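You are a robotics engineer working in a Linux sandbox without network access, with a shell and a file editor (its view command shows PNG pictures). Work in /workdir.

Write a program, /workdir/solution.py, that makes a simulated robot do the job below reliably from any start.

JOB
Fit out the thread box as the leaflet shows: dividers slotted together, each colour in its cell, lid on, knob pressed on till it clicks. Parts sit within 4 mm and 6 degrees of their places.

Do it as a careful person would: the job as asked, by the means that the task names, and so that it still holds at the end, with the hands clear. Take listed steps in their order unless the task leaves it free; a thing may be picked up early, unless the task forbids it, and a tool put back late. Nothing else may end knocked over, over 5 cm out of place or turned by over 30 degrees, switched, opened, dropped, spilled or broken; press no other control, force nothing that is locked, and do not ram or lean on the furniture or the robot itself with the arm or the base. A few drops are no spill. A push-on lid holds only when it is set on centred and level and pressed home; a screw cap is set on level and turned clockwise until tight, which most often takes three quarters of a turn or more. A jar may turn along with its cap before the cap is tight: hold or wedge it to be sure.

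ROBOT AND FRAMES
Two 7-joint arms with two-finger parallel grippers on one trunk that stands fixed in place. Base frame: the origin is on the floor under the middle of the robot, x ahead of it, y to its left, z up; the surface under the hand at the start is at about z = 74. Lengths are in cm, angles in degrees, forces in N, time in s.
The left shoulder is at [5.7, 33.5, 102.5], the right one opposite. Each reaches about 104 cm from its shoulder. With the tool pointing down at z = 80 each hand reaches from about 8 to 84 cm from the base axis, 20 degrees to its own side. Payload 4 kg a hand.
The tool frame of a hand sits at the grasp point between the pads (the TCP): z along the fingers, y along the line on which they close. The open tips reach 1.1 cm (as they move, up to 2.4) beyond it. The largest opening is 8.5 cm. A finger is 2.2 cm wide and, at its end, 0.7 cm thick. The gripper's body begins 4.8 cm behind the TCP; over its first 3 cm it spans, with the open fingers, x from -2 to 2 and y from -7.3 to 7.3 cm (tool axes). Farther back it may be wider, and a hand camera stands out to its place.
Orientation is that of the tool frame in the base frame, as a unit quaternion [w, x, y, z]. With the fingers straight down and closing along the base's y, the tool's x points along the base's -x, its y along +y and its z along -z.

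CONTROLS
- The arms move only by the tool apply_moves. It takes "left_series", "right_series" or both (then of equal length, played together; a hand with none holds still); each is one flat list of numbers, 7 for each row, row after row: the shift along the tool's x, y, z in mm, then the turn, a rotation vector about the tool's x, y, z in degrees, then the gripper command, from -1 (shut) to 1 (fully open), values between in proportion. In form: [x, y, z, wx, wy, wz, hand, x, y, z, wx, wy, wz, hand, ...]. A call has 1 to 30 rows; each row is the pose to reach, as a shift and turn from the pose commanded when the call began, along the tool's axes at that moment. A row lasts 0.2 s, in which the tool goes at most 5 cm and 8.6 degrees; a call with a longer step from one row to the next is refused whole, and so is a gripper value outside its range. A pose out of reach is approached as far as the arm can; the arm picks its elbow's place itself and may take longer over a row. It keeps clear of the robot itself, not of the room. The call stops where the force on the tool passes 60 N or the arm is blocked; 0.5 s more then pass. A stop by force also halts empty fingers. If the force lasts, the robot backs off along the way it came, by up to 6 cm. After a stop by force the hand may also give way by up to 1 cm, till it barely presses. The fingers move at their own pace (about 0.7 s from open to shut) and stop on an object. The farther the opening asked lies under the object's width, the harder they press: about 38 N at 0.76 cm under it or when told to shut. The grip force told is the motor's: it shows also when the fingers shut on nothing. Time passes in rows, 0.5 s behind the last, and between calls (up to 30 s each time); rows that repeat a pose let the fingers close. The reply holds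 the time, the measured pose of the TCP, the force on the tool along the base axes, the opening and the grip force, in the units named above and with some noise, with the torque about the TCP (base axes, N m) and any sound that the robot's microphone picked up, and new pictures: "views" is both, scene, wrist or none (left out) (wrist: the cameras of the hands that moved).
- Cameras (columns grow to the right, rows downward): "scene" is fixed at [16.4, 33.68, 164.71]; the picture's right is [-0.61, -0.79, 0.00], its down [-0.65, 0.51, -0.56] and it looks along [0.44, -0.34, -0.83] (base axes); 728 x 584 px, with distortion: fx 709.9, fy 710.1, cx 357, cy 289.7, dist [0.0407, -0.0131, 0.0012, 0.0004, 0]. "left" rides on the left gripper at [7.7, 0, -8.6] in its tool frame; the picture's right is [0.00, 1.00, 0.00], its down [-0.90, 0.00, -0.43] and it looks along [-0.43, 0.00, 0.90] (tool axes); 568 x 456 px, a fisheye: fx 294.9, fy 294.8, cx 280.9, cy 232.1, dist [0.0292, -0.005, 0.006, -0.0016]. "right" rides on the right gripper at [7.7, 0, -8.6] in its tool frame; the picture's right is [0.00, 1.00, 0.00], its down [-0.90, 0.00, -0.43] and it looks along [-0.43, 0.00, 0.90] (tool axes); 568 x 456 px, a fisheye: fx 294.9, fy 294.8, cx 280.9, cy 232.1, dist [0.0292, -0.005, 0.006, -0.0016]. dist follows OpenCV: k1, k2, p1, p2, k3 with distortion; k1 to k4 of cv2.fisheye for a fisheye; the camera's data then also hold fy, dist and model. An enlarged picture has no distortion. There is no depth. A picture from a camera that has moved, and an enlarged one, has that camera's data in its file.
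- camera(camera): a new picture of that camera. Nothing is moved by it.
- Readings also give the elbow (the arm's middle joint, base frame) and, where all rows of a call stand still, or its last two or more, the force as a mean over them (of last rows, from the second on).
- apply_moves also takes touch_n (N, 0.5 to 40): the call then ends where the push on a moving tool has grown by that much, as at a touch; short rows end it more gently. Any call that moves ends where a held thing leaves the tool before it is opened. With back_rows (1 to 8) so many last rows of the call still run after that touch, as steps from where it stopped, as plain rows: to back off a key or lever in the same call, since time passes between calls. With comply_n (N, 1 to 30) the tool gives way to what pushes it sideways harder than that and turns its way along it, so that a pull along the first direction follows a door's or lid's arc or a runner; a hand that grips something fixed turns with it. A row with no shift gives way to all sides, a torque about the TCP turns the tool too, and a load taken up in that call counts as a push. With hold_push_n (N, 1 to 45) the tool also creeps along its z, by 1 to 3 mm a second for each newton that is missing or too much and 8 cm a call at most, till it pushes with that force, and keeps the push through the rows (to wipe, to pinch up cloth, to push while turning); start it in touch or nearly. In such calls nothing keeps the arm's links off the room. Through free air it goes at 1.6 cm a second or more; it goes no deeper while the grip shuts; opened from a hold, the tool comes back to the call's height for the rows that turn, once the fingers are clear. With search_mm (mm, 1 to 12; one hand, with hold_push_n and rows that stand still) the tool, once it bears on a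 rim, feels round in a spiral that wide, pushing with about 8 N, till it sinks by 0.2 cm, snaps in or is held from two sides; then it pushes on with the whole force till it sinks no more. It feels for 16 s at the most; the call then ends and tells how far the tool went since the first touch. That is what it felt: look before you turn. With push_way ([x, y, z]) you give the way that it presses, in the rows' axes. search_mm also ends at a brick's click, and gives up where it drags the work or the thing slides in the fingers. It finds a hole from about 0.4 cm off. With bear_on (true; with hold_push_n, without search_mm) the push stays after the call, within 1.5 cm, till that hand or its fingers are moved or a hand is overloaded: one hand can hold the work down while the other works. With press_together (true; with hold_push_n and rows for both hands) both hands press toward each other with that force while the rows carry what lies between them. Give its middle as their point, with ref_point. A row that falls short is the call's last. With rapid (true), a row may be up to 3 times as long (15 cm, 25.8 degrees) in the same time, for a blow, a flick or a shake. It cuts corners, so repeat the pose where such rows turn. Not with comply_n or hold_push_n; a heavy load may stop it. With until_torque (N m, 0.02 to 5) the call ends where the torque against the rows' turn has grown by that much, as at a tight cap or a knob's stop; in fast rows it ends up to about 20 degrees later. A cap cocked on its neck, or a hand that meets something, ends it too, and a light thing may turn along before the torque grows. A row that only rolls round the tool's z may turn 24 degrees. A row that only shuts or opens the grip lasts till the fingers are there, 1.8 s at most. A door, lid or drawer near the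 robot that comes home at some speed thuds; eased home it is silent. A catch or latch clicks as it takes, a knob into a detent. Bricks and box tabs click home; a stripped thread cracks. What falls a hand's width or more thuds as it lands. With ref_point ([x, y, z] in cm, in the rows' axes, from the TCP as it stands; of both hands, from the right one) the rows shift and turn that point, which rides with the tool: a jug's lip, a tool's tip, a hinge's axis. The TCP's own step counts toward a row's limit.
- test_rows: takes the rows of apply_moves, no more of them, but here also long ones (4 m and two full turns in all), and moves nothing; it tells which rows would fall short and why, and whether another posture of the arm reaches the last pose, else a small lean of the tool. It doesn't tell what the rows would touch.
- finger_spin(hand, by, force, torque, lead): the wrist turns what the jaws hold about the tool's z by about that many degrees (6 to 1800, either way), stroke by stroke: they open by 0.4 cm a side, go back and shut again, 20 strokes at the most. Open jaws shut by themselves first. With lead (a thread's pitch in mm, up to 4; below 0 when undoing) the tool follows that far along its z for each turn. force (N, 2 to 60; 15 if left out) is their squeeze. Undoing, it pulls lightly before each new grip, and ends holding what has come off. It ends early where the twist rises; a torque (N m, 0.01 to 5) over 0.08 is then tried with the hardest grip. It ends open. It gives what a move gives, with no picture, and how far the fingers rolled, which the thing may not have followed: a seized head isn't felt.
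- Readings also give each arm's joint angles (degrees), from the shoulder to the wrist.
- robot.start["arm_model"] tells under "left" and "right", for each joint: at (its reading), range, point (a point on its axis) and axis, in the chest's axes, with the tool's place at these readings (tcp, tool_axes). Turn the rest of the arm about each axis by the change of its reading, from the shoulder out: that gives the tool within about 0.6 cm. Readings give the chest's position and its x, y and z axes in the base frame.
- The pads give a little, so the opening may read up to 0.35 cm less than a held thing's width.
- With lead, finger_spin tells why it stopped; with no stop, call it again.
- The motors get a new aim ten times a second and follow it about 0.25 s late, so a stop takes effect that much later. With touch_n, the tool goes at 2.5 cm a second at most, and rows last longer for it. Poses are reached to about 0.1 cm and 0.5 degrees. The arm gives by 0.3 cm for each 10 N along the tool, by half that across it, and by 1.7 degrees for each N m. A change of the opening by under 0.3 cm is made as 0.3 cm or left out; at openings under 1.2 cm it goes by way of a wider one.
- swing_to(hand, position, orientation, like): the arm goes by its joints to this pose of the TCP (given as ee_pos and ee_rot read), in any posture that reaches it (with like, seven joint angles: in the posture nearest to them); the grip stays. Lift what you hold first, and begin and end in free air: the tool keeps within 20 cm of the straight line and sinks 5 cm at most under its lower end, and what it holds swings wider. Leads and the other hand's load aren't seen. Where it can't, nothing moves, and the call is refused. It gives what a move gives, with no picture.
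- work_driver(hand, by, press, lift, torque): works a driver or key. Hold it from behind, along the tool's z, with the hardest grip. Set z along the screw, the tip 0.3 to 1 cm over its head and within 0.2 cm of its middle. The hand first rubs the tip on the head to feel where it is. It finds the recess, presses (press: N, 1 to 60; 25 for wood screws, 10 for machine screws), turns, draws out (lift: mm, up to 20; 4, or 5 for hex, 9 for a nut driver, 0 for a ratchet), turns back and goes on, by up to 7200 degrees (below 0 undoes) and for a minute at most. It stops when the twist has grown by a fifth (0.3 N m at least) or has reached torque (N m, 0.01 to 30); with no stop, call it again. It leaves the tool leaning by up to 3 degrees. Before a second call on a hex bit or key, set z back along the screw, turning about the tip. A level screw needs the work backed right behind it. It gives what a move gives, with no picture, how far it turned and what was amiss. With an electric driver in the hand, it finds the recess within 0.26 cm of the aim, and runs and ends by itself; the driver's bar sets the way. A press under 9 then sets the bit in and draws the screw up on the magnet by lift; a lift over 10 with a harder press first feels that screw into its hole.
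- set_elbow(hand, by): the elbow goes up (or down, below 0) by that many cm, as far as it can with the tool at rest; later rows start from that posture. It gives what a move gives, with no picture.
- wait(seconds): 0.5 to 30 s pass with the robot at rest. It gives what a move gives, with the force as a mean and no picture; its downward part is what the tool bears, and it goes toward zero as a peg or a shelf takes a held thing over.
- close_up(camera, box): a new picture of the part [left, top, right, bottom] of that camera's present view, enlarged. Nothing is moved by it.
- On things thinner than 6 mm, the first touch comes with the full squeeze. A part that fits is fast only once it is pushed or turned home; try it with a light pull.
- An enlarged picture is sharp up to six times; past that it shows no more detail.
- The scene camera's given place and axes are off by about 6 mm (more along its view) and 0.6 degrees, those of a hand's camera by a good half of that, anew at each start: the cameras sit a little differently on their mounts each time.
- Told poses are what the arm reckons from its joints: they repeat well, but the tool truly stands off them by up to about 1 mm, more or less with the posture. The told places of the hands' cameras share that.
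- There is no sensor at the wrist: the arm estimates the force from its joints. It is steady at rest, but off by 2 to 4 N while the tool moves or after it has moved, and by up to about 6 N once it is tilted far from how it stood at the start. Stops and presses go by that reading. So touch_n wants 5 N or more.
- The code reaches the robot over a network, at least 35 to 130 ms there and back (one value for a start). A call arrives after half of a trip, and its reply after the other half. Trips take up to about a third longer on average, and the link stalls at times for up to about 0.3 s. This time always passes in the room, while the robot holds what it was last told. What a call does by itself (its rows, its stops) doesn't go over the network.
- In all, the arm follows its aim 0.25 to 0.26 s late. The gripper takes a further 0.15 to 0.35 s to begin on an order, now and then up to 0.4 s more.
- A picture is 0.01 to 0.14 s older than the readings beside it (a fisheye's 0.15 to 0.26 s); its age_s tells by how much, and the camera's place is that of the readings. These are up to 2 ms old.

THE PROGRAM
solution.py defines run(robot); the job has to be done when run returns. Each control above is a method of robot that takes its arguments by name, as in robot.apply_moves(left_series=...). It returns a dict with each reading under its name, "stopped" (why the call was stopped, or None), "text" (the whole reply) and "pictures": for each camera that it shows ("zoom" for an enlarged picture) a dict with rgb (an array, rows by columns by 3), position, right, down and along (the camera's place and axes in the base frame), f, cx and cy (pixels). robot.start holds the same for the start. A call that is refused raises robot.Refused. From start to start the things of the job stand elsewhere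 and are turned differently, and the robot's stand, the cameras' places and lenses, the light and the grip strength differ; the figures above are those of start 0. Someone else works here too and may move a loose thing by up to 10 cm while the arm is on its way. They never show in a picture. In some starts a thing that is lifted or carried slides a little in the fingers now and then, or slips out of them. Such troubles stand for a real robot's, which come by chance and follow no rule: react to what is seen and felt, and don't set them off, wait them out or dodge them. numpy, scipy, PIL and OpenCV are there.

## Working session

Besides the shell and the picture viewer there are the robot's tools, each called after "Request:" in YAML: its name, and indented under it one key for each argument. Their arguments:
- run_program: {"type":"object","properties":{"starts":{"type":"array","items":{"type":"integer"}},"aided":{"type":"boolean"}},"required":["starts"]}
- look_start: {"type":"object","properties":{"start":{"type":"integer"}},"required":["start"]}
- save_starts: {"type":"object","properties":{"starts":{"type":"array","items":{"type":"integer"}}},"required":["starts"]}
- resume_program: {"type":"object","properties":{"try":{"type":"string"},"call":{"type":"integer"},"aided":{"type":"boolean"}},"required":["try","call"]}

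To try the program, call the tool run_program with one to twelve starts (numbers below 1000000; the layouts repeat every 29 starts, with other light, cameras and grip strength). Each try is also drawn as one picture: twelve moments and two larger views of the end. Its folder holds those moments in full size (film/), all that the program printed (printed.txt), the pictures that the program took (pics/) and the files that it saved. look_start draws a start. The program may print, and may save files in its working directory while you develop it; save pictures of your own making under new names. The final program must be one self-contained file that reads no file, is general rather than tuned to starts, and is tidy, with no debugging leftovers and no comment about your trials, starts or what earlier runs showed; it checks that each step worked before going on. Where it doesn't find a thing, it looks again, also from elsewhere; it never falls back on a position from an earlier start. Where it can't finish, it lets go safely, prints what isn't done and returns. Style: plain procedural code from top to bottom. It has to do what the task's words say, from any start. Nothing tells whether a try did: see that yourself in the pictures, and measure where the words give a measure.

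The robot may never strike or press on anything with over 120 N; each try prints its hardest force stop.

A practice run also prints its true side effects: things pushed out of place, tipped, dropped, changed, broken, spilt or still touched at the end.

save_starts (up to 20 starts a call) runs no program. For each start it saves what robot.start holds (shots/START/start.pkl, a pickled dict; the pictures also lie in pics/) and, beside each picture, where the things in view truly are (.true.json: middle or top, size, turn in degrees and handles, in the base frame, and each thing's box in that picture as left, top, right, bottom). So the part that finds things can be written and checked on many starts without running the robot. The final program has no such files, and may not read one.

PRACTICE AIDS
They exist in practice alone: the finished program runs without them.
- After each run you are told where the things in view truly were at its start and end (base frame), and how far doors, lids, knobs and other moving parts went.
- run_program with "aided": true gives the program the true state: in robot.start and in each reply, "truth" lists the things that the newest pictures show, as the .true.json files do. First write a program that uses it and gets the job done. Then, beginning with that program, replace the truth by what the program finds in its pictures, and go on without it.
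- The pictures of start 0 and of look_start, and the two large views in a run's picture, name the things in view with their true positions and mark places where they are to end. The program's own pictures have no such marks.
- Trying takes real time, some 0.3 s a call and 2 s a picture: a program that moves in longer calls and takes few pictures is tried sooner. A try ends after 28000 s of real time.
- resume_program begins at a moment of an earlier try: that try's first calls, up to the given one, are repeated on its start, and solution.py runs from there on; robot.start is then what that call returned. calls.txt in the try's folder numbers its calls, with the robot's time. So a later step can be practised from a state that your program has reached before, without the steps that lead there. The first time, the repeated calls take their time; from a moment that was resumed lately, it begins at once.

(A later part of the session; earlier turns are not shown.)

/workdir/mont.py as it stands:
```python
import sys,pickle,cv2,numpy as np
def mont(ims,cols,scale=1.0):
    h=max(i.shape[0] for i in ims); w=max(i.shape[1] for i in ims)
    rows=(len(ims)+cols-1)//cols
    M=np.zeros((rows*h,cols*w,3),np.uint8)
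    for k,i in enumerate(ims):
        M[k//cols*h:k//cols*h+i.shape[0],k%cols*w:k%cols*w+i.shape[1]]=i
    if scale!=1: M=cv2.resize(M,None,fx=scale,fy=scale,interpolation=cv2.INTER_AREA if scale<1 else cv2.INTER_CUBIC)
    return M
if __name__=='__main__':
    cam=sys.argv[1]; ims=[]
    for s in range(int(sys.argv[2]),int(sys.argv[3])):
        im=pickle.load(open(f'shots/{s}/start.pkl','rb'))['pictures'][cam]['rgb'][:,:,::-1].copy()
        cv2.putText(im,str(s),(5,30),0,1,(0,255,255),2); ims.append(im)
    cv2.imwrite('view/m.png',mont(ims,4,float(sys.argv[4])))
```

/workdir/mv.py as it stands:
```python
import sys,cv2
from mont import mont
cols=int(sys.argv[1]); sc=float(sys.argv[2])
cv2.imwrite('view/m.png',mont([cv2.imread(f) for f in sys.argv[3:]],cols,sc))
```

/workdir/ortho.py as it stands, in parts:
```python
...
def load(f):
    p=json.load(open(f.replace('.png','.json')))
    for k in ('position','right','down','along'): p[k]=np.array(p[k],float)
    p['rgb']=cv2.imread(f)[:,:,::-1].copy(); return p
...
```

View /workdir/view/m.png

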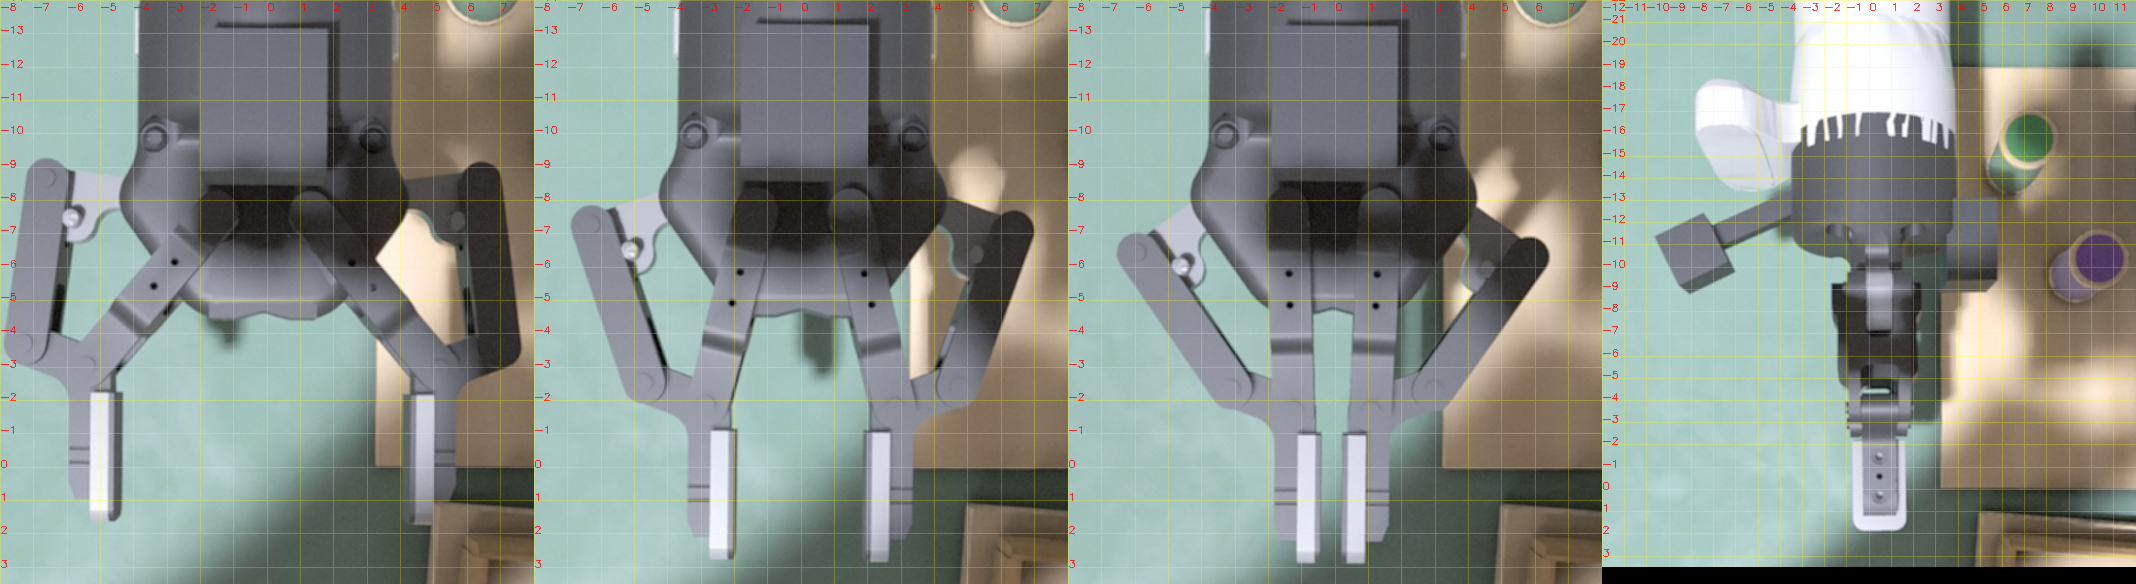

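```bash
cd /workdir; df -h . | tail -1; mkdir -p src; cat > src/a_base.py <<'E'
"""Fit out the thread box: dividers, nine reels, lid and knob, in the leaflet's order.

Lengths are in cm and angles in degrees; poses are 4 x 4 matrices in the base frame.
Things are found by fitting the edges of their known shapes to hand-camera pictures.
"""
import itertools

import cv2
import numpy as np
from scipy.optimize import linear_sum_assignment
from scipy.spatial.transform import Rotation

X, Y, Z = np.eye(3)
SIDE = {"left": 1, "right": -1}
TABLE, BOARD = 74.0, 0.6                       # height of the table, thickness of the parts boards
UPPER_ARM, FOREARM, WRIST = 42.1, 31.4, 30.95

state = {}                                     # robot, newest readings, camera mounts, known things


# ---------------------------------------------------------------- geometry

def turn(vector):
    return Rotation.from_rotvec(np.asarray(vector, float), degrees=True).as_matrix()


def turn_vector(R):
    return Rotation.from_matrix(R).as_rotvec(degrees=True)


def frame(p=(0, 0, 0), R=np.eye(3)):
    T = np.eye(4)
    T[:3, :3], T[:3, 3] = R, p
    return T


def inverse(T):
    return frame(-T[:3, :3].T @ T[:3, 3], T[:3, :3].T)


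def carry(T, points):
    return np.asarray(points, float) @ T[:3, :3].T + T[:3, 3]


def nudged(T, step):
    """T shifted and turned along its own axes by the six numbers of step."""
    return T @ frame(step[:3], turn(step[3:]))


def shifted(T, by):
    return frame(T[:3, 3] + by, T[:3, :3])


def unit(v):
    return v / (np.linalg.norm(v, axis=-1, keepdims=True) + 1e-12)


def wrap(angle, period=360.0):
    return (angle + period / 2) % period - period / 2


def heading(v):
    return np.degrees(np.arctan2(v[1], v[0]))


def angle_between(a, b):
    return np.degrees(np.arccos(np.clip(np.sum(unit(a) * unit(b), -1), -1, 1)))


def angle_about(a, b, axis):
    return np.degrees(np.arctan2(np.sum(np.cross(a, b) * axis, -1), np.sum(a * b, -1)))


def grid(*ranges):
    return np.array(list(itertools.product(*ranges)), float)


def aim(yaw, pitch=0.0, roll=0.0):
    """Fingers down with the camera toward yaw; a positive pitch swings them toward the camera's side."""
    return turn(Z * yaw) @ np.diag([1.0, -1, -1]) @ turn(X * roll) @ turn(Y * pitch)

E
cat > src/b_motion.py <<'E'

# ---------------------------------------------------------------- arms

def call(name, **arguments):
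    state["reply"] = getattr(state["robot"], name)(**arguments)
    return state["reply"]


def tool(hand):
    w, x, y, z = state["reply"][hand + "_ee_rot"]
    return frame(state["reply"][hand + "_ee_pos"], Rotation.from_quat([x, y, z, w]).as_matrix())


def gap(hand):
    return state["reply"][hand + "_finger_gap"]


def posture(hand, T):
    """Joint angles with the elbow high that give the tool pose T, and their strain (inf: out of reach)."""
    side, shoulder = SIDE[hand], state["shoulder"][hand]
    span = T[:3, 3] - WRIST * T[:3, 2] - shoulder
    reach = np.linalg.norm(span)
    if not 30 < reach < UPPER_ARM + FOREARM - 1.2:
        return None, np.inf
    along = span / reach
    up = unit(Z - along[2] * along)
    swivel = np.arange(-30.0, 41, 5)
    foot = (UPPER_ARM ** 2 - FOREARM ** 2 + reach ** 2) / (2 * reach)
    out = np.outer(np.cos(np.radians(swivel)), up) + np.outer(np.sin(np.radians(swivel)), side * np.cross(up, along))
    elbow = foot * along + np.sqrt(UPPER_ARM ** 2 - foot ** 2) * out
    upper, fore = unit(elbow), unit(span - elbow)
    axis2, axis4 = unit(np.cross(Z, upper)), unit(np.cross(upper, fore))
    axis6 = unit(np.cross(fore, T[:3, 2]))
    axis6 *= np.where(np.sum(axis6 * axis4, 1) < 0, -1, 1)[:, None]
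    q = np.stack([-side * np.degrees(np.arctan2(upper[:, 1], upper[:, 0])), angle_between(upper, Z),
                  side * angle_about(axis2, axis4, upper), angle_between(upper, fore),
                  side * angle_about(axis4, axis6, fore), angle_about(fore, T[:3, 2], axis6),
                  side * angle_about(axis6, -T[:3, 1], T[:3, 2])], 1)
    strain = ((swivel - 5) / 50) ** 2 + (np.maximum(abs(q) - [90, 90, 90, 120, 70, 95, 120], 0) ** 2).sum(1) / 900
    strain += (np.maximum(45 - q[:, 3], 0) / 20) ** 2 + (np.maximum(20 - abs(q[:, 5]), 0) / 25) ** 2
    strain[(abs(q) > [165, 120, 165, 140, 165, 112, 163]).any(1)] = np.inf
    return q[strain.argmin()], strain.min()


def tool_yaw(hand, T):
    """The camera side's heading, counted without a jump over the wrist's whole range."""
    outward = heading(T[:3, 3] - WRIST * T[:3, 2] - state["shoulder"][hand])
    return outward + wrap(heading(np.cross(Z, T[:3, 1])) - outward)


def send(hand, poses, **options):
    start = inverse(tool(hand))
    command = float(np.clip(state["opening"][hand] / 4.25 - 1, -1, 1))
    rows = []
    for T in poses:
        step = start @ T
        rows += [*(10 * step[:3, 3]), *turn_vector(step[:3, :3]), command]
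    return call("apply_moves", **{hand + "_series": [float(v) for v in rows]}, **options)["stopped"]


def move(hand, goal, step=4.0, rest=0, **options):
    """Go straight to the pose goal, easing in and out. Returns why the move was stopped, or None."""
    start = tool(hand)
    yaw = tool_yaw(hand, goal) - tool_yaw(hand, start)
    lean = turn_vector(start[:3, :3].T @ turn(-Z * yaw) @ goal[:3, :3])
    way = goal[:3, 3] - start[:3, 3]
    count = int(max(np.linalg.norm(way) / step, (abs(yaw) + np.linalg.norm(lean)) / 7.0) * 1.25) + 1
    shares = np.arange(1, count + 1) / count
    shares -= 0.04 * np.sin(2 * np.pi * shares)
    poses = [frame(start[:3, 3] + s * way, turn(Z * s * yaw) @ start[:3, :3] @ turn(s * lean)) for s in shares]
    poses += [goal] * rest
    for first in range(0, len(poses), 22):
        stopped = send(hand, poses[first:first + 22], **options)
        if stopped:
            return stopped
    return None


def swing(hand, goal):
    """Carry the empty hand through free air by its joints, into a well-behaved posture."""
    x, y, z, w = Rotation.from_matrix(goal[:3, :3]).as_quat()
    call("swing_to", hand=hand, position=goal[:3, 3].tolist(), orientation=[float(v) for v in (w, x, y, z)],
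         like=posture(hand, goal)[0].tolist())


def set_opening(hand, opening):
    state["opening"][hand] = opening
    here = tool(hand)
    return send(hand, [here] * 4)


def start_state(robot):
    model = robot.start["arm_model"]
    chest = np.array(robot.start["chest position"])
    state.clear()
    state.update(robot=robot, reply=robot.start, things={}, held={"left": None, "right": None},
                 opening={hand: 8.5 for hand in SIDE}, mount={hand: np.eye(4) for hand in SIDE},
                 shoulder={hand: chest + model[hand]["point"][1] for hand in SIDE})

E
cat > src/t_survey.py <<'E'
import pickle,time
LENS=frame((7.7,0,-8.6),np.array([[0,1,0],[-0.9023,0,-0.431],[-0.431,0,0.9023]]).T)
def view_pose(R,target,dist):
    return frame(np.array(target,float)-dist*R@LENS[:3,2]-R@LENS[:3,3],R)
def run(robot):
    start_state(robot); log=[]; t0=time.time()
    truth={}
    for hand in ('right','left'):
        s=SIDE[hand]
        swing(hand,frame((36,44*s,106),aim(0)))
    for hand in ('left','right'):
        s=SIDE[hand]
        for yaw,pitch,c,dist in [(0,20,(60,26*s,76),42),(85,0,(60,20*s,76),35),(140,-5,(62,18*s,76),32),(-85,0,(60,20*s,76),35),(-20*s,25,(63,12*s,76),32)]:
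            T=view_pose(aim(yaw*s if abs(yaw)>30 else yaw,pitch),c,dist)
            q,c_=posture(hand,T)
            swing(hand,T); st=move(hand,T,rest=2,views='wrist')
            r=state['reply']
            print(hand,np.round(T[:3,3]),np.round(q),np.round(r[hand+'_joint angles']),round(c_,2),np.round(tool(hand)[:3,3]-T[:3,3],2),st) if robot.start['left_ee_pos'][0]==53.69 else None
            log.append(dict(hand=hand,pic=r['pictures'][hand],gap=gap(hand),tool=tool(hand),truth=r.get('truth')))
        swing(hand,frame((36,44*s,106),aim(0)))
    pickle.dump(log,open('log.pkl','wb')); print(time.time()-t0)
E
cat src/a_base.py src/b_motion.py src/t_survey.py > solution.py
```

```text
/dev/vda        252G  1.6G   80G   2% /
```

Request:
run_program:
  starts: [0]
  aided: true

```text
start 0: the program ran to its end; ended at 88 s after 24 calls; force stops 0; side effects: none; picture: runs/008_start0/film.png
truly, at the start (base frame, cm): thread box middle [63.0, -8.0, 76.8], turned -74.0 degrees; slotted divider middle [69.9, 23.2, 76.4], turned -90.0 degrees; slotted divider middle [73.7, 23.2, 76.4], turned -90.0 degrees; slotted divider middle [77.5, 23.2, 76.4], turned -90.0 degrees; slotted divider middle [81.3, 23.2, 76.4], turned -90.0 degrees; red reel middle [53.2, 9.4, 77.5], turned -90.0 degrees; orange reel middle [59.6, 25.8, 77.5], turned 0.0 degrees; yellow reel middle [55.0, 34.3, 77.5], turned -169.0 degrees; green reel middle [55.6, -38.0, 77.5], turned -174.0 degrees; blue reel middle [65.3, 34.0, 77.5], turned -30.0 degrees; purple reel middle [54.6, -28.1, 77.5], turned -119.0 degrees; pink reel middle [63.3, 19.9, 77.5], turned -90.0 degrees; white reel middle [54.5, 18.1, 77.5], turned 87.0 degrees; black reel middle [52.5, 27.4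, 77.5], turned 43.0 degrees; window lid middle [69.7, -36.3, 78.2], turned -86.0 degrees; lid knob middle [51.7, -47.2, 75.7], turned 43.0 degrees
truly, at the end (base frame, cm): thread box middle [63.0, -8.0, 76.8], turned -74.0 degrees; slotted divider middle [69.9, 23.2, 76.4], turned -90.0 degrees; slotted divider middle [73.7, 23.2, 76.4], turned -90.0 degrees; slotted divider middle [77.5, 23.2, 76.4], turned -90.0 degrees; slotted divider middle [81.3, 23.2, 76.4], turned -90.0 degrees; red reel middle [53.2, 9.4, 77.5], turned -90.0 degrees; orange reel middle [59.6, 25.8, 77.5], turned 0.0 degrees; yellow reel middle [55.0, 34.3, 77.5], turned -169.0 degrees; green reel middle [55.6, -38.0, 77.5], turned -174.0 degrees; blue reel middle [65.3, 34.0, 77.5], turned -30.0 degrees; purple reel middle [54.6, -28.1, 77.5], turned -119.0 degrees; pink reel middle [63.3, 19.9, 77.5], turned -90.0 degrees; white reel middle [54.5, 18.1, 77.5], turned 87.0 degrees; black reel middle [52.5, 27.4, 77.5], turned 43.0 degrees; window lid middle [69.7, -36.3, 78.2], turned -86.0 degrees; lid knob middle [51.7, -47.2, 75.7], turned 43.0 degrees
left [ 60.  26. 107.] [  1.  19. -12.  83.   9.  59. -16.] [  0.  18. -12.  84.   9.  59. -15.] 0.0 [-0.03 -0.03  0.05] None
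left [61. 27. 99.] [  2.  36.  -8.  67.   5.  78. -95.] [  2.  36.  -6.  67.   4.  78. -93.] 0.0 [-0.05  0.03  0.01] None
left [56. 23. 96.] [  32.   32.   35.   85.  -23.   65. -132.] [  31.   31.   35.   87.  -23.   65. -132.] 0.42 [ 0.04 -0.04 -0.01] None
left [61. 13. 99.] [18. 41. -7. 57.  5. 82. 61.] [16. 41. -9. 58.  6. 82. 61.] 0.0 [-0.04  0.06 -0.02] None
left [60. 13. 97.] [ 13.  25. -11.  95.   9.  35.  -8.] [ 13.  25. -10.  95.   8.  35.  -6.] 0.0 [ 0.  -0.  -0.1] None
right [ 60. -26. 107.] [  1.  18. -13.  84.   9.  59. -16.] [ -0.  18. -14.  84.  10.  58. -15.] 0.0 [-0.06  0.01  0.  ] None
right [ 61. -27.  99.] [  2.  36.  -8.  67.   5.  77. -95.] [  3.  35.  -5.  68.   3.  77. -93.] 0.0 [-0.07  0.01  0.02] None
right [ 56. -23.  96.] [  32.   32.   35.   86.  -23.   65. -132.] [  32.   31.   35.   87.  -23.   65. -132.] 0.42 [0.   0.03 0.  ] None
right [ 61. -13.  99.] [18. 41. -7. 58.  5. 82. 61.] [16. 41. -9. 58.  6. 82. 61.] 0.0 [ 0.02 -0.07  0.01] None
right [ 60. -13.  97.] [ 14.  25. -11.  95.   9.  35.  -9.] [ 12.  25. -11.  95.   9.  35.  -7.] 0.0 [-0.02 -0.05  0.01] None
58.142436027526855
```

```bash
cd /workdir; R=$(ls -d runs/* | tail -1); ls $R; cat $R/printed.txt; python3 mv.py 5 0.68 $(ls $R/pics/*.png | grep -v 000_)
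```

```text
calls.txt
film
film.png
log.pkl
pics
printed.txt
solution.py
left [ 60.  26. 107.] [  1.  19. -12.  83.   9.  59. -16.] [  0.  18. -12.  84.   9.  59. -15.] 0.0 [-0.03 -0.03  0.05] None
left [61. 27. 99.] [  2.  36.  -8.  67.   5.  78. -95.] [  2.  36.  -6.  67.   4.  78. -93.] 0.0 [-0.05  0.03  0.01] None
left [56. 23. 96.] [  32.   32.   35.   85.  -23.   65. -132.] [  31.   31.   35.   87.  -23.   65. -132.] 0.42 [ 0.04 -0.04 -0.01] None
left [61. 13. 99.] [18. 41. -7. 57.  5. 82. 61.] [16. 41. -9. 58.  6. 82. 61.] 0.0 [-0.04  0.06 -0.02] None
left [60. 13. 97.] [ 13.  25. -11.  95.   9.  35.  -8.] [ 13.  25. -10.  95.   8.  35.  -6.] 0.0 [ 0.  -0.  -0.1] None
right [ 60. -26. 107.] [  1.  18. -13.  84.   9.  59. -16.] [ -0.  18. -14.  84.  10.  58. -15.] 0.0 [-0.06  0.01  0.  ] None
right [ 61. -27.  99.] [  2.  36.  -8.  67.   5.  77. -95.] [  3.  35.  -5.  68.   3.  77. -93.] 0.0 [-0.07  0.01  0.02] None
right [ 56. -23.  96.] [  32.   32.   35.   86.  -23.   65. -132.] [  32.   31.   35.   87.  -23.   65. -132.] 0.42 [0.   0.03 0.  ] None
right [ 61. -13.  99.] [18. 41. -7. 58.  5. 82. 61.] [16. 41. -9. 58.  6. 82. 61.] 0.0 [ 0.02 -0.07  0.01] None
right [ 60. -13.  97.] [ 14.  25. -11.  95.   9.  35.  -9.] [ 12.  25. -11.  95.   9.  35.  -7.] 0.0 [-0.02 -0.05  0.01] None
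58.142436027526855
```

View /workdir/view/m.png

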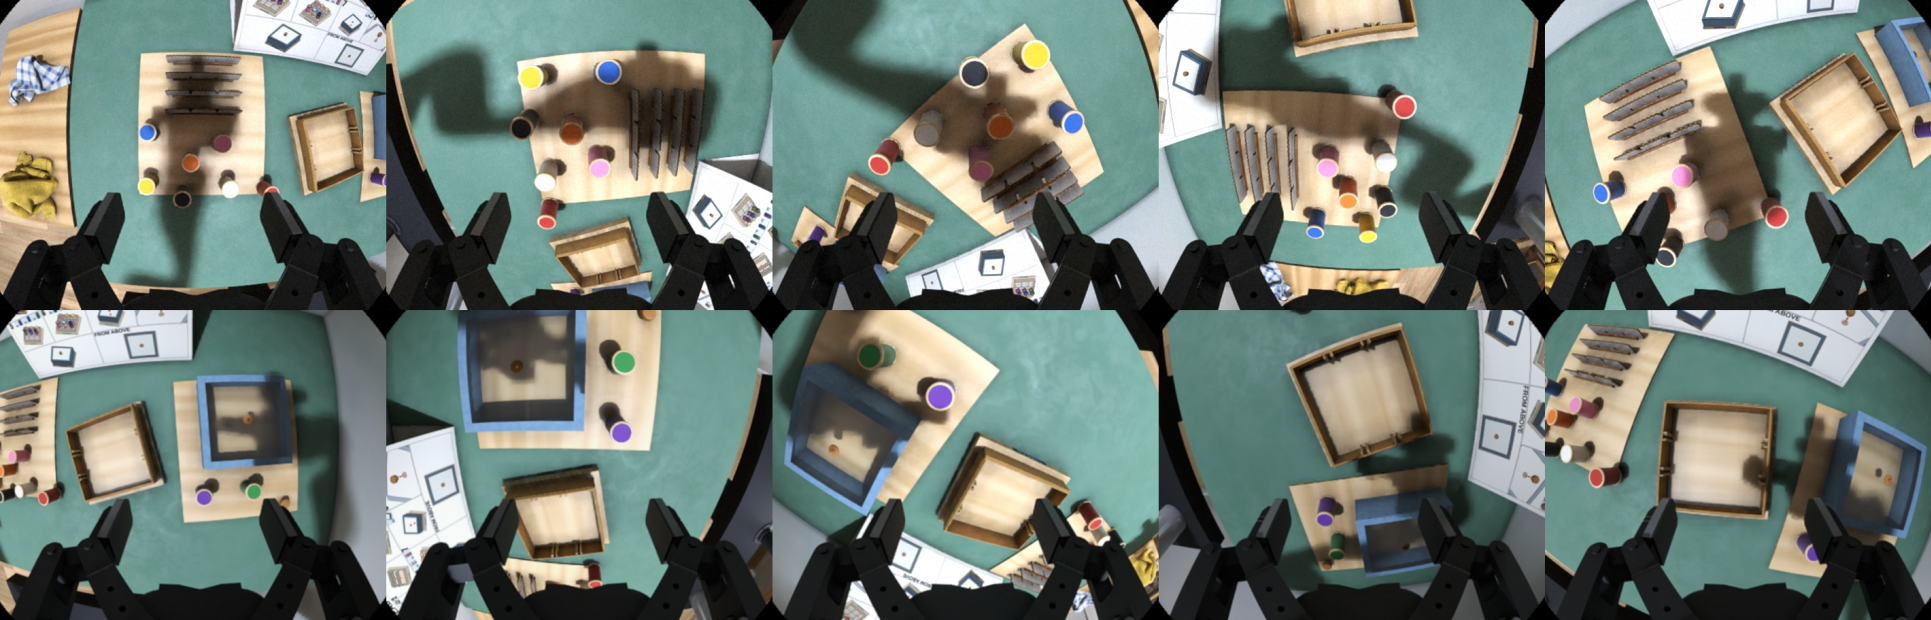

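```bash
cd /workdir; cat > src/t_geom.py <<'E'
import pickle,time
LENS=frame((7.7,0,-8.6),np.array([[0,1,0],[-0.9023,0,-0.431],[-0.431,0,0.9023]]).T)
def view_pose(R,target,dist):
    return frame(np.array(target,float)-dist*R@LENS[:3,2]-R@LENS[:3,3],R)
def fish(pic,P):
    d=np.asarray(P,float)-pic['position']; x,y,z=d@pic['right'],d@pic['down'],d@pic['along']
    r=np.hypot(x,y)+1e-9; t=np.arctan2(r,z); return np.array([x,y])/r*t*pic['f']+[pic['cx'],pic['cy']]
def run(robot):
    start_state(robot); log=[]
    T={t['name']:t for t in robot.start['truth']}
    def shot(hand,yaw,pitch,c,dist,zs,tag):
        G=view_pose(aim(yaw,pitch),c,dist)
        if posture(hand,G)[1]==np.inf: print('no',tag,yaw,pitch); return
        up=lambda A: shifted(A,Z*max(0,93-A[2,3]))
        move(hand,up(tool(hand))); move(hand,up(G)); st=move(hand,G,rest=3,views='wrist'); r=state['reply']; pic=r['pictures'][hand]
        print(tag,np.round(G[:3,3]),np.round(r[hand+'_joint angles']),st)
        log.append(dict(hand=hand,pic=pic,gap=gap(hand),tool=tool(hand),tag=tag))
        for P,rad in zs:
            uv=fish(pic,P); w=pic['f']*rad/np.linalg.norm(P-pic['position'])
            b=[int(max(0,uv[0]-w)),int(max(0,uv[1]-w)),int(min(567,uv[0]+w)),int(min(455,uv[1]+w))]
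            log.append(dict(hand=hand,pic=robot.close_up(camera=hand,box=b)['pictures']['zoom'],gap=gap(hand),tool=tool(hand),tag=tag+'_z',box=b))
    swing('left',frame((36,44,106),aim(0)))
    swing('right',frame((50,-24,100),aim(0)))
    b=np.array(T['thread box']['centre']); B=frame(b,turn(Z*T['thread box']['yaw']))
    g1,g2=carry(B,[7.5,2.65,2]),carry(B,[-7.5,-2.65,2])
    shot('right',16,25,b,24,[(b,12),(g1,2.5)],'box')
    shot('right',106,10,b,24,[(b,13),(g1,2.5)],'box')
    shot('right',-74,10,b,24,[(b,13),(g2,2.5)],'box')
    shot('right',-74,-20,b,26,[(b,13),(g1,2.5)],'box')
    shot('right',150,-20,b,28,[(b,13),(carry(B,[0,-9,0]),5)],'box')
    shot('right',16,-15,b,28,[(b,13)],'box')
    l=np.array(T['window lid']['centre']); pg=l+[0,0,3]
    shot('right',0,25,pg,24,[(l,13),(pg,2)],'lid')
    shot('right',90,-25,pg,22,[(l,14),(pg,2)],'lid')
    shot('right',-150,-30,pg,22,[(l,14),(pg,2)],'lid')
    k=np.array(T['lid knob']['centre']); r=np.array(T['green reel']['centre'])
    shot('right',0,15,k,22,[(k,2),(r,4)],'knob')
    shot('right',-100,-35,k,24,[(k,2),(r,4)],'knob')
    shot('right',-150,-35,k,26,[(k,2),(r,4)],'knob')
    swing('right',frame((36,-44,106),aim(0)))
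    d=np.array([69.9,23.2,76.4])
    shot('left',0,25,d+[4,0,0],22,[(d+[5,0,0],10),(d+[0,7,0],2.5)],'div')
    shot('left',0,-10,d+[-6,0,0],24,[(d+[5,0,0],10)],'div')
    shot('left',150,-20,d+[4,0,0],24,[(d+[5,0,0],10),(d+[0,2.6,0],2.5)],'div')
    shot('left',90,-25,d+[2,0,0],24,[(d+[5,0,0],10),(d+[2,7,-1],3)],'div')
    pickle.dump(log,open('log.pkl','wb'))
E
cat src/a_base.py src/b_motion.py src/t_geom.py > solution.py
```

```text
(no output)
```

Request:
run_program:
  starts: [0]
  aided: true

```text
start 0: the program crashed; ended at 78 s after 44 calls; force stops 0; side effects: none; picture: runs/009_start0/film.png
truly, at the start (base frame, cm): thread box middle [63.0, -8.0, 76.8], turned -74.0 degrees; slotted divider middle [69.9, 23.2, 76.4], turned -90.0 degrees; slotted divider middle [73.7, 23.2, 76.4], turned -90.0 degrees; slotted divider middle [77.5, 23.2, 76.4], turned -90.0 degrees; slotted divider middle [81.3, 23.2, 76.4], turned -90.0 degrees; red reel middle [53.2, 9.4, 77.5], turned -90.0 degrees; orange reel middle [59.6, 25.8, 77.5], turned 0.0 degrees; yellow reel middle [55.0, 34.3, 77.5], turned -169.0 degrees; green reel middle [55.6, -38.0, 77.5], turned -174.0 degrees; blue reel middle [65.3, 34.0, 77.5], turned -30.0 degrees; purple reel middle [54.6, -28.1, 77.5], turned -119.0 degrees; pink reel middle [63.3, 19.9, 77.5], turned -90.0 degrees; white reel middle [54.5, 18.1, 77.5], turned 87.0 degrees; black reel middle [52.5, 27.4, 77.5], turned 43.0 degrees; window lid middle [69.7, -36.3, 78.2], turned -86.0 degrees; lid knob middle [51.7, -47.2, 75.7], turned 43.0 degrees
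truly, at the end (base frame, cm): thread box middle [63.0, -8.0, 76.8], turned -74.0 degrees; slotted divider middle [69.9, 23.2, 76.4], turned -90.0 degrees; slotted divider middle [73.7, 23.2, 76.4], turned -90.0 degrees; slotted divider middle [77.5, 23.2, 76.4], turned -90.0 degrees; slotted divider middle [81.3, 23.2, 76.4], turned -90.0 degrees; red reel middle [53.2, 9.4, 77.5], turned -90.0 degrees; orange reel middle [59.6, 25.8, 77.5], turned 0.0 degrees; yellow reel middle [55.0, 34.3, 77.5], turned -169.0 degrees; green reel middle [55.6, -38.0, 77.5], turned -174.0 degrees; blue reel middle [65.3, 34.0, 77.5], turned -30.0 degrees; purple reel middle [54.6, -28.1, 77.5], turned -119.0 degrees; pink reel middle [63.3, 19.9, 77.5], turned -90.0 degrees; white reel middle [54.5, 18.1, 77.5], turned 87.0 degrees; black reel middle [52.5, 27.4, 77.5], turned 43.0 degrees; window lid middle [69.7, -36.3, 78.2], turned -86.0 degrees; lid knob middle [51.7, -47.2, 75.7], turned 43.0 degrees
box [60. -9. 90.] [ 20.  32.  -8.  99.  20.  26. -26.] None
box [63. -8. 90.] [  2.  55. -42.  57.  25.  74.  71.] None
box [63. -8. 90.] [  31.   51.    7.   54.    4.   77. -102.] None
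box [ 65. -16.  90.] [  4.  52.  -6.  57. -16.  75. -76.] None
box [55. -3. 91.] [ 26.  41. -28.  82.  43.  63.  82.] None
no box 16 -15
lid [ 67. -36.  94.] [-5. 30. -1. 92. -2. 33.  6.] None
lid [ 70. -30.  91.] [12. 57. -7. 47. 30. 85. 69.] None
Traceback (most recent call last):
  File "solution.py", line 215, in run
    shot('right',-150,-30,pg,22,[(l,14),(pg,2)],'lid')
    ~~~~^^^^^^^^^^^^^^^^^^^^^^^^^^^^^^^^^^^^^^^^^^^^^^
  File "solution.py", line 195, in shot
    move(hand,up(tool(hand))); move(hand,up(G)); st=move(hand,G,rest=3,views='wrist'); r=state['reply']; pic=r['pictures'][hand]
                               ~~~~^^^^^^^^^^^^
  File "solution.py", line 154, in move
    stopped = send(hand, poses[first:first + 22], **options)
  File "solution.py", line 139, in send
    return call("apply_moves", **{hand + "_series": [float(v) for v in rows]}, **options)["stopped"]
           ~~~~^^^^^^^^^^^^^^^^^^^^^^^^^^^^^^^^^^^^^^^^^^^^^^^^^^^^^^^^^^^^^^^^^^^^^^^^^^
  File "solution.py", line 86, in call
    state["reply"] = getattr(state["robot"], name)(**arguments)
                     ~~~~~~~~~~~~~~~~~~~~~~~~~~~~~^^^^^^^^^^^^^
Refused: row 1 steps farther than a row can; nothing moved
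```

```bash
cd /workdir; python3 - <<'E'
s=open('src/b_motion.py').read()
a=s.index('def move('); b=s.index('def swing(')
s=s[:a]+'''def move(hand, goal, step=4.0, rest=0, **options):
    """Go straight to the pose goal, easing in and out. Returns why the move was stopped, or None."""
    for _ in range(6):
        start = tool(hand)
        yaw = tool_yaw(hand, goal) - tool_yaw(hand, start)
        lean = turn_vector(start[:3, :3].T @ turn(-Z * yaw) @ goal[:3, :3])
        way = goal[:3, 3] - start[:3, 3]
        count = int(1.25 * max(np.linalg.norm(way) / step, (abs(yaw) + np.linalg.norm(lean)) / 7.5)) + 1
        shares = np.arange(1, count + 1) / count
        shares -= 0.04 * np.sin(2 * np.pi * shares)
        poses = [frame(start[:3, 3] + s * way, turn(Z * s * yaw) @ start[:3, :3] @ turn(s * lean)) for s in shares]
        if count <= 26:
            return send(hand, poses + [goal] * rest, **options)
        stopped = send(hand, poses[:min(22, count // 2)], **{**options, "views": "none"})
        if stopped:
            return stopped
    return "the arm does not get there"


'''+s[b:]
open('src/b_motion.py','w').write(s)
E
cat src/a_base.py src/b_motion.py src/t_geom.py > solution.py
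```

```text
(no output)
```

Request:
run_program:
  starts: [0]
  aided: true

```text
start 0: the program crashed; ended at 85 s after 53 calls; force stops 0; side effects: none; picture: runs/010_start0/film.png
truly, at the start (base frame, cm): thread box middle [63.0, -8.0, 76.8], turned -74.0 degrees; slotted divider middle [69.9, 23.2, 76.4], turned -90.0 degrees; slotted divider middle [73.7, 23.2, 76.4], turned -90.0 degrees; slotted divider middle [77.5, 23.2, 76.4], turned -90.0 degrees; slotted divider middle [81.3, 23.2, 76.4], turned -90.0 degrees; red reel middle [53.2, 9.4, 77.5], turned -90.0 degrees; orange reel middle [59.6, 25.8, 77.5], turned 0.0 degrees; yellow reel middle [55.0, 34.3, 77.5], turned -169.0 degrees; green reel middle [55.6, -38.0, 77.5], turned -174.0 degrees; blue reel middle [65.3, 34.0, 77.5], turned -30.0 degrees; purple reel middle [54.6, -28.1, 77.5], turned -119.0 degrees; pink reel middle [63.3, 19.9, 77.5], turned -90.0 degrees; white reel middle [54.5, 18.1, 77.5], turned 87.0 degrees; black reel middle [52.5, 27.4, 77.5], turned 43.0 degrees; window lid middle [69.7, -36.3, 78.2], turned -86.0 degrees; lid knob middle [51.7, -47.2, 75.7], turned 43.0 degrees
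truly, at the end (base frame, cm): thread box middle [63.0, -8.0, 76.8], turned -74.0 degrees; slotted divider middle [69.9, 23.2, 76.4], turned -90.0 degrees; slotted divider middle [73.7, 23.2, 76.4], turned -90.0 degrees; slotted divider middle [77.5, 23.2, 76.4], turned -90.0 degrees; slotted divider middle [81.3, 23.2, 76.4], turned -90.0 degrees; red reel middle [53.2, 9.4, 77.5], turned -90.0 degrees; orange reel middle [59.6, 25.8, 77.5], turned 0.0 degrees; yellow reel middle [55.0, 34.3, 77.5], turned -169.0 degrees; green reel middle [55.6, -38.0, 77.5], turned -174.0 degrees; blue reel middle [65.3, 34.0, 77.5], turned -30.0 degrees; purple reel middle [54.6, -28.1, 77.5], turned -119.0 degrees; pink reel middle [63.3, 19.9, 77.5], turned -90.0 degrees; white reel middle [54.5, 18.1, 77.5], turned 87.0 degrees; black reel middle [52.5, 27.4, 77.5], turned 43.0 degrees; window lid middle [69.7, -36.3, 78.2], turned -86.0 degrees; lid knob middle [51.7, -47.2, 75.7], turned 43.0 degrees
box [60. -9. 90.] [ 22.  32.  -7.  98.  20.  26. -27.] None
box [63. -8. 90.] [  2.  56. -43.  58.  26.  74.  70.] None
box [63. -8. 90.] [  31.   51.    7.   55.    4.   76. -101.] None
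box [ 65. -16.  90.] [  4.  52.  -6.  57. -16.  75. -77.] None
box [55. -3. 91.] [ 26.  41. -28.  82.  43.  63.  82.] None
no box 16 -15
lid [ 67. -36.  94.] [-5. 30. -1. 93. -2. 32.  5.] None
lid [ 70. -30.  91.] [12. 57. -7. 46. 30. 85. 69.] None
Traceback (most recent call last):
  File "solution.py", line 216, in run
    shot('right',-150,-30,pg,22,[(l,14),(pg,2)],'lid')
    ~~~~^^^^^^^^^^^^^^^^^^^^^^^^^^^^^^^^^^^^^^^^^^^^^^
  File "solution.py", line 196, in shot
    move(hand,up(tool(hand))); move(hand,up(G)); st=move(hand,G,rest=3,views='wrist'); r=state['reply']; pic=r['pictures'][hand]
                                                                                                             ~~~~~~~~~~~~~^^^^^^
KeyError: 'right'
```

```bash
cd /workdir; cat > src/dev_log.py <<'E'

import sys as _sys, pickle as _pickle
_log=open('trace.txt','w'); _call=call; _n=[0]; _pics=[]
def note(*a): print(*a,file=_log,flush=True)
def call(name,**kw):
    r=_call(name,**kw); _n[0]+=1
    hand=kw.get('hand') or ('left' if 'left_series' in kw else 'right' if 'right_series' in kw else state.get('_h','left')); state['_h']=hand
    T=tool(hand); f=_sys._getframe(1); st=[]
    while f and len(st)<6:
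        if f.f_code.co_name not in('send','<module>','_run_code','_run_module_as_main'): st.append(f.f_code.co_name)
        f=f.f_back
    o={k:v for k,v in kw.items() if k not in('left_series','right_series','position','orientation','like','hand')}
    note(f"#{_n[0]} t{r['time_s']} {'<'.join(st[:4])} {hand[0]} n{len(kw.get(hand+'_series',[]))//7} {o} p{r[hand+'_ee_pos']} yaw{heading(np.cross(Z,T[:3,1])):.1f} lean{angle_between(T[:3,2],-Z):.1f} F{r[hand+'_ft_force']} g{gap(hand)}/{r[hand+'_grasp_force']} q{[round(v) for v in r[hand+'_joint angles']]}", r['stopped'] or '', ' '.join(l for l in r['text'].split('\n') if l and not l.startswith(('time_s','left','right','chest','stopped'))))
    return r

E
cat src/a_base.py src/b_motion.py src/dev_log.py src/t_geom.py > solution.py; sed -i "s/r=state\['reply'\]; pic=r\['pictures'\]\[hand\]/r=state['reply']; pic=robot.camera(camera=hand)['pictures'][hand] if hand not in r['pictures'] else r['pictures'][hand]/" solution.py
```

```text
(no output)
```

Request:
run_program:
  starts: [0]
  aided: true

```text
start 0: the program ran to its end; ended at 129 s after 92 calls; force stops 0; side effects: none; picture: runs/011_start0/film.png
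truly, at the start (base frame, cm): thread box middle [63.0, -8.0, 76.8], turned -74.0 degrees; slotted divider middle [69.9, 23.2, 76.4], turned -90.0 degrees; slotted divider middle [73.7, 23.2, 76.4], turned -90.0 degrees; slotted divider middle [77.5, 23.2, 76.4], turned -90.0 degrees; slotted divider middle [81.3, 23.2, 76.4], turned -90.0 degrees; red reel middle [53.2, 9.4, 77.5], turned -90.0 degrees; orange reel middle [59.6, 25.8, 77.5], turned 0.0 degrees; yellow reel middle [55.0, 34.3, 77.5], turned -169.0 degrees; green reel middle [55.6, -38.0, 77.5], turned -174.0 degrees; blue reel middle [65.3, 34.0, 77.5], turned -30.0 degrees; purple reel middle [54.6, -28.1, 77.5], turned -119.0 degrees; pink reel middle [63.3, 19.9, 77.5], turned -90.0 degrees; white reel middle [54.5, 18.1, 77.5], turned 87.0 degrees; black reel middle [52.5, 27.4, 77.5], turned 43.0 degrees; window lid middle [69.7, -36.3, 78.2], turned -86.0 degrees; lid knob middle [51.7, -47.2, 75.7], turned 43.0 degrees
truly, at the end (base frame, cm): thread box middle [63.0, -8.0, 76.8], turned -74.0 degrees; slotted divider middle [69.9, 23.2, 76.4], turned -90.0 degrees; slotted divider middle [73.7, 23.2, 76.4], turned -90.0 degrees; slotted divider middle [77.5, 23.2, 76.4], turned -90.0 degrees; slotted divider middle [81.3, 23.2, 76.4], turned -90.0 degrees; red reel middle [53.2, 9.4, 77.5], turned -90.0 degrees; orange reel middle [59.6, 25.8, 77.5], turned 0.0 degrees; yellow reel middle [55.0, 34.3, 77.5], turned -169.0 degrees; green reel middle [55.6, -38.0, 77.5], turned -174.0 degrees; blue reel middle [65.3, 34.0, 77.5], turned -30.0 degrees; purple reel middle [54.6, -28.1, 77.5], turned -119.0 degrees; pink reel middle [63.3, 19.9, 77.5], turned -90.0 degrees; white reel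 middle [54.5, 18.1, 77.5], turned 87.0 degrees; black reel middle [52.5, 27.4, 77.5], turned 43.0 degrees; window lid middle [69.7, -36.3, 78.2], turned -86.0 degrees; lid knob middle [51.7, -47.2, 75.7], turned 43.0 degrees
box [60. -9. 90.] [ 21.  32.  -8.  98.  20.  26. -26.] None
box [63. -8. 90.] [  3.  55. -42.  58.  25.  74.  70.] None
box [63. -8. 90.] [  31.   51.    7.   54.    4.   77. -101.] None
box [ 65. -16.  90.] [  3.  52.  -6.  58. -16.  75. -76.] None
box [55. -3. 91.] [ 26.  41. -28.  82.  43.  64.  82.] None
no box 16 -15
lid [ 67. -36.  94.] [-4. 30. -1. 92. -2. 33.  5.] None
lid [ 70. -30.  91.] [12. 57. -7. 46. 30. 85. 69.] None
lid [ 63. -40.  90.] [  8.  71.  15.  12.  -0. 118.  31.] the arm does not get there
knob [ 51. -47.  87.] [-14.  26.  10. 113. -20.  29.  39.] None
knob [ 50. -57.  85.] [-14.  41.  29.  74. -27.  86. -19.] stopped in row 2 (right hand): the arm was blocked; the commanded pose is now the measured one
knob [ 42. -53.  86.] [-14.  40.  30.  79. -32.  84. -28.] stopped in row 4 (right hand): the arm was blocked (forearm on something outside); the commanded pose is now the measured one
div [71. 23. 87.] [ -6.  45. -30.  86.  46.  36. -45.] None
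div [69. 23. 89.] [  2.  65. -30.  31.  24.  97. -16.] None
div [68. 27. 88.] [  -4.   40.   -9.   85.   -5.   38. -148.] None
div [72. 31. 87.] [-19.  63. -28.  45.   0.  78. -86.] None
```

```bash
cd /workdir; R=$(ls -d runs/* | tail -1); sed -n 22,42p $R/trace.txt | cut -c1-260
```

```text
#22 t61.1 move<shot<run r n17 {} p[66.53, -36.28, 94.15] yaw-0.1 lean24.8 F[0.4, -1.1, -0.2] g8.51/0.1 q[-5, 30, -1, 92, -2, 33, 6]  
#23 t62.5 move<shot<run r n4 {'views': 'wrist'} p[66.63, -36.35, 94.01] yaw-0.1 lean25.0 F[-0.1, -1.2, -0.4] g8.51/0.0 q[-4, 30, -1, 92, -2, 33, 5]  
#24 t63.6 move<shot<run r n1 {} p[66.63, -36.35, 94.02] yaw-0.1 lean25.0 F[-0.2, -1.2, -0.4] g8.51/0.0 q[-4, 30, -1, 92, -2, 33, 5]  
#25 t69.0 move<shot<run r n24 {} p[69.72, -29.93, 93.02] yaw90.3 lean25.0 F[-1.0, -2.2, -0.4] g8.51/0.1 q[12, 56, -7, 44, 30, 88, 71]  
#26 t70.4 move<shot<run r n4 {'views': 'wrist'} p[69.63, -29.94, 90.67] yaw89.8 lean25.0 F[-1.6, -2.0, 0.9] g8.51/0.0 q[12, 57, -7, 46, 30, 85, 69]  
#27 t71.5 move<shot<run r n1 {} p[69.61, -29.94, 92.92] yaw89.8 lean24.9 F[-0.8, -1.2, -0.8] g8.51/0.1 q[12, 56, -7, 44, 30, 88, 71]  
#28 t74.1 move<shot<run r n20 {'views': 'none'} p[68.75, -31.25, 93.05] yaw57.3 lean25.7 F[-1.5, -0.5, 0.2] g8.51/0.0 q[11, 73, 17, 5, 5, 118, 55]  
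#29 t74.9 move<shot<run r n18 {'views': 'none'} p[68.59, -31.35, 92.91] yaw56.7 lean25.6 F[-1.3, -0.6, -0.4] g8.51/0.0 q[11, 73, 17, 6, 5, 118, 55]  
#30 t75.8 move<shot<run r n18 {'views': 'none'} p[68.55, -31.47, 92.93] yaw55.4 lean25.5 F[-1.1, -1.3, -0.9] g8.51/0.1 q[11, 73, 17, 5, 4, 118, 54]  
#31 t76.5 move<shot<run r n17 {'views': 'none'} p[68.4, -31.49, 92.94] yaw54.5 lean25.5 F[-1.0, -1.0, -0.4] g8.51/0.1 q[11, 73, 17, 5, 4, 119, 53]  
#32 t77.5 move<shot<run r n17 {'views': 'none'} p[68.28, -31.56, 92.84] yaw53.2 lean25.4 F[-0.9, -0.7, -1.6] g8.51/0.0 q[10, 73, 17, 6, 4, 119, 51]  
#33 t78.3 move<shot<run r n17 {'views': 'none'} p[68.15, -31.63, 92.83] yaw52.2 lean25.4 F[-0.1, -1.5, -0.4] g8.51/0.1 q[10, 73, 17, 6, 4, 119, 50]  
#34 t79.3 move<shot<run r n17 {'views': 'none'} p[67.86, -31.76, 92.79] yaw49.1 lean24.8 F[-0.9, 0.1, -1.0] g8.51/0.1 q[10, 71, 16, 10, 3, 117, 47]  
#35 t80.3 move<shot<run r n17 {'views': 'none'} p[67.6, -31.93, 92.66] yaw46.0 lean24.8 F[-1.1, -0.4, -1.5] g8.51/0.1 q[10, 72, 16, 9, 3, 118, 44]  
#36 t81.3 move<shot<run r n17 {'views': 'none'} p[67.21, -32.13, 92.5] yaw42.3 lean24.4 F[-1.4, -0.9, -0.4] g8.51/0.0 q[10, 70, 16, 12, 2, 116, 41]  
#37 t82.3 move<shot<run r n17 {'views': 'none'} p[66.93, -32.38, 92.39] yaw38.7 lean24.2 F[-0.2, -0.9, -0.1] g8.51/0.0 q[9, 71, 15, 11, 1, 117, 38]  
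#38 t83.3 move<shot<run r n16 {'views': 'none'} p[66.66, -32.48, 92.19] yaw34.9 lean24.3 F[-1.0, 0.1, 0.6] g8.51/0.0 q[8, 71, 15, 12, 1, 117, 34]  
#39 t84.3 move<shot<run r n16 {'views': 'none'} p[66.44, -32.7, 92.13] yaw31.4 lean23.8 F[-1.5, 0.2, 0.9] g8.51/0.1 q[8, 71, 15, 12, 0, 118, 31]  
#40 t85.8 move<shot<run r n1 {} p[66.19, -32.68, 92.91] yaw31.4 lean23.4 F[-1.5, -1.1, 0.3] g8.51/0.1 q[8, 69, 15, 15, 0, 116, 31]  
#41 t88.8 move<shot<run r n12 {} p[50.63, -47.19, 93.22] yaw0.0 lean14.6 F[1.3, -1.2, 0.5] g8.51/0.1 q[-11, 20, 14, 107, -16, 41, 34]  
#42 t90.4 move<shot<run r n5 {'views': 'wrist'} p[50.44, -47.23, 87.05] yaw-0.0 lean15.1 F[0.1, -1.7, 0.4] g8.51/0.2 q[-14, 26, 10, 113, -20, 29, 39]  
```

```bash
cd /workdir; python3 - <<'E'
s=open('src/b_motion.py').read()
a=s.index('def tool_yaw('); b=s.index('def send(')
s=s[:a]+'''def lean_and_yaw(hand, T):
    """The tool's lean off the vertical and its yaw, counted without a jump over the wrist's whole range."""
    lean = unit(np.cross(-Z, T[:3, 2])) * angle_between(-Z, T[:3, 2])
    outward = heading(T[:3, 3] - WRIST * T[:3, 2] - state["shoulder"][hand])
    return lean, outward + wrap(heading(turn(-lean) @ T[:3, 0]) - outward)


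'''+s[b:]
a=s.index('        yaw = tool_yaw'); b=s.index('        if count <= 26')
s=s[:a]+'''        (lean, yaw), (end_lean, end_yaw) = lean_and_yaw(hand, start), lean_and_yaw(hand, goal)
        way, tip, twist = goal[:3, 3] - start[:3, 3], end_lean - lean, end_yaw - yaw
        count = int(1.25 * max(np.linalg.norm(way) / step, (abs(twist) + np.linalg.norm(tip)) / 7.5)) + 1
        shares = np.arange(1, count + 1) / count
        shares -= 0.04 * np.sin(2 * np.pi * shares)
        poses = [frame(start[:3, 3] + s * way, turn(lean + s * tip) @ aim(yaw + s * twist)) for s in shares]
'''+s[b:]
open('src/b_motion.py','w').write(s)
E
cat > dv.py <<'E'
import sys,pickle,json,glob,cv2,numpy as np
from mont import mont
def loadsrc(*names):
    g={}
    exec(compile(''.join(open(f'src/{n}.py').read() for n in names),'src_all','exec'),g); return g
E
python3 - <<'E'
import pickle,cv2,numpy as np
from mont import mont
L=pickle.load(open('runs/011_start0/log.pkl','rb'))
Zs=[(i,l) for i,l in enumerate(L) if l['tag'].endswith('_z')]
ims=[]
for i,l in Zs:
    im=cv2.resize((255*(l['pic']['rgb'][:,:,::-1]/255.)**.75).astype(np.uint8),None,fx=.55,fy=.55,interpolation=cv2.INTER_AREA); cv2.putText(im,str(i),(3,18),0,.6,(0,255,255),2); ims.append(im)
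cv2.imwrite('view/m.png',mont(ims,6))
E
```

```text
(no output)
```

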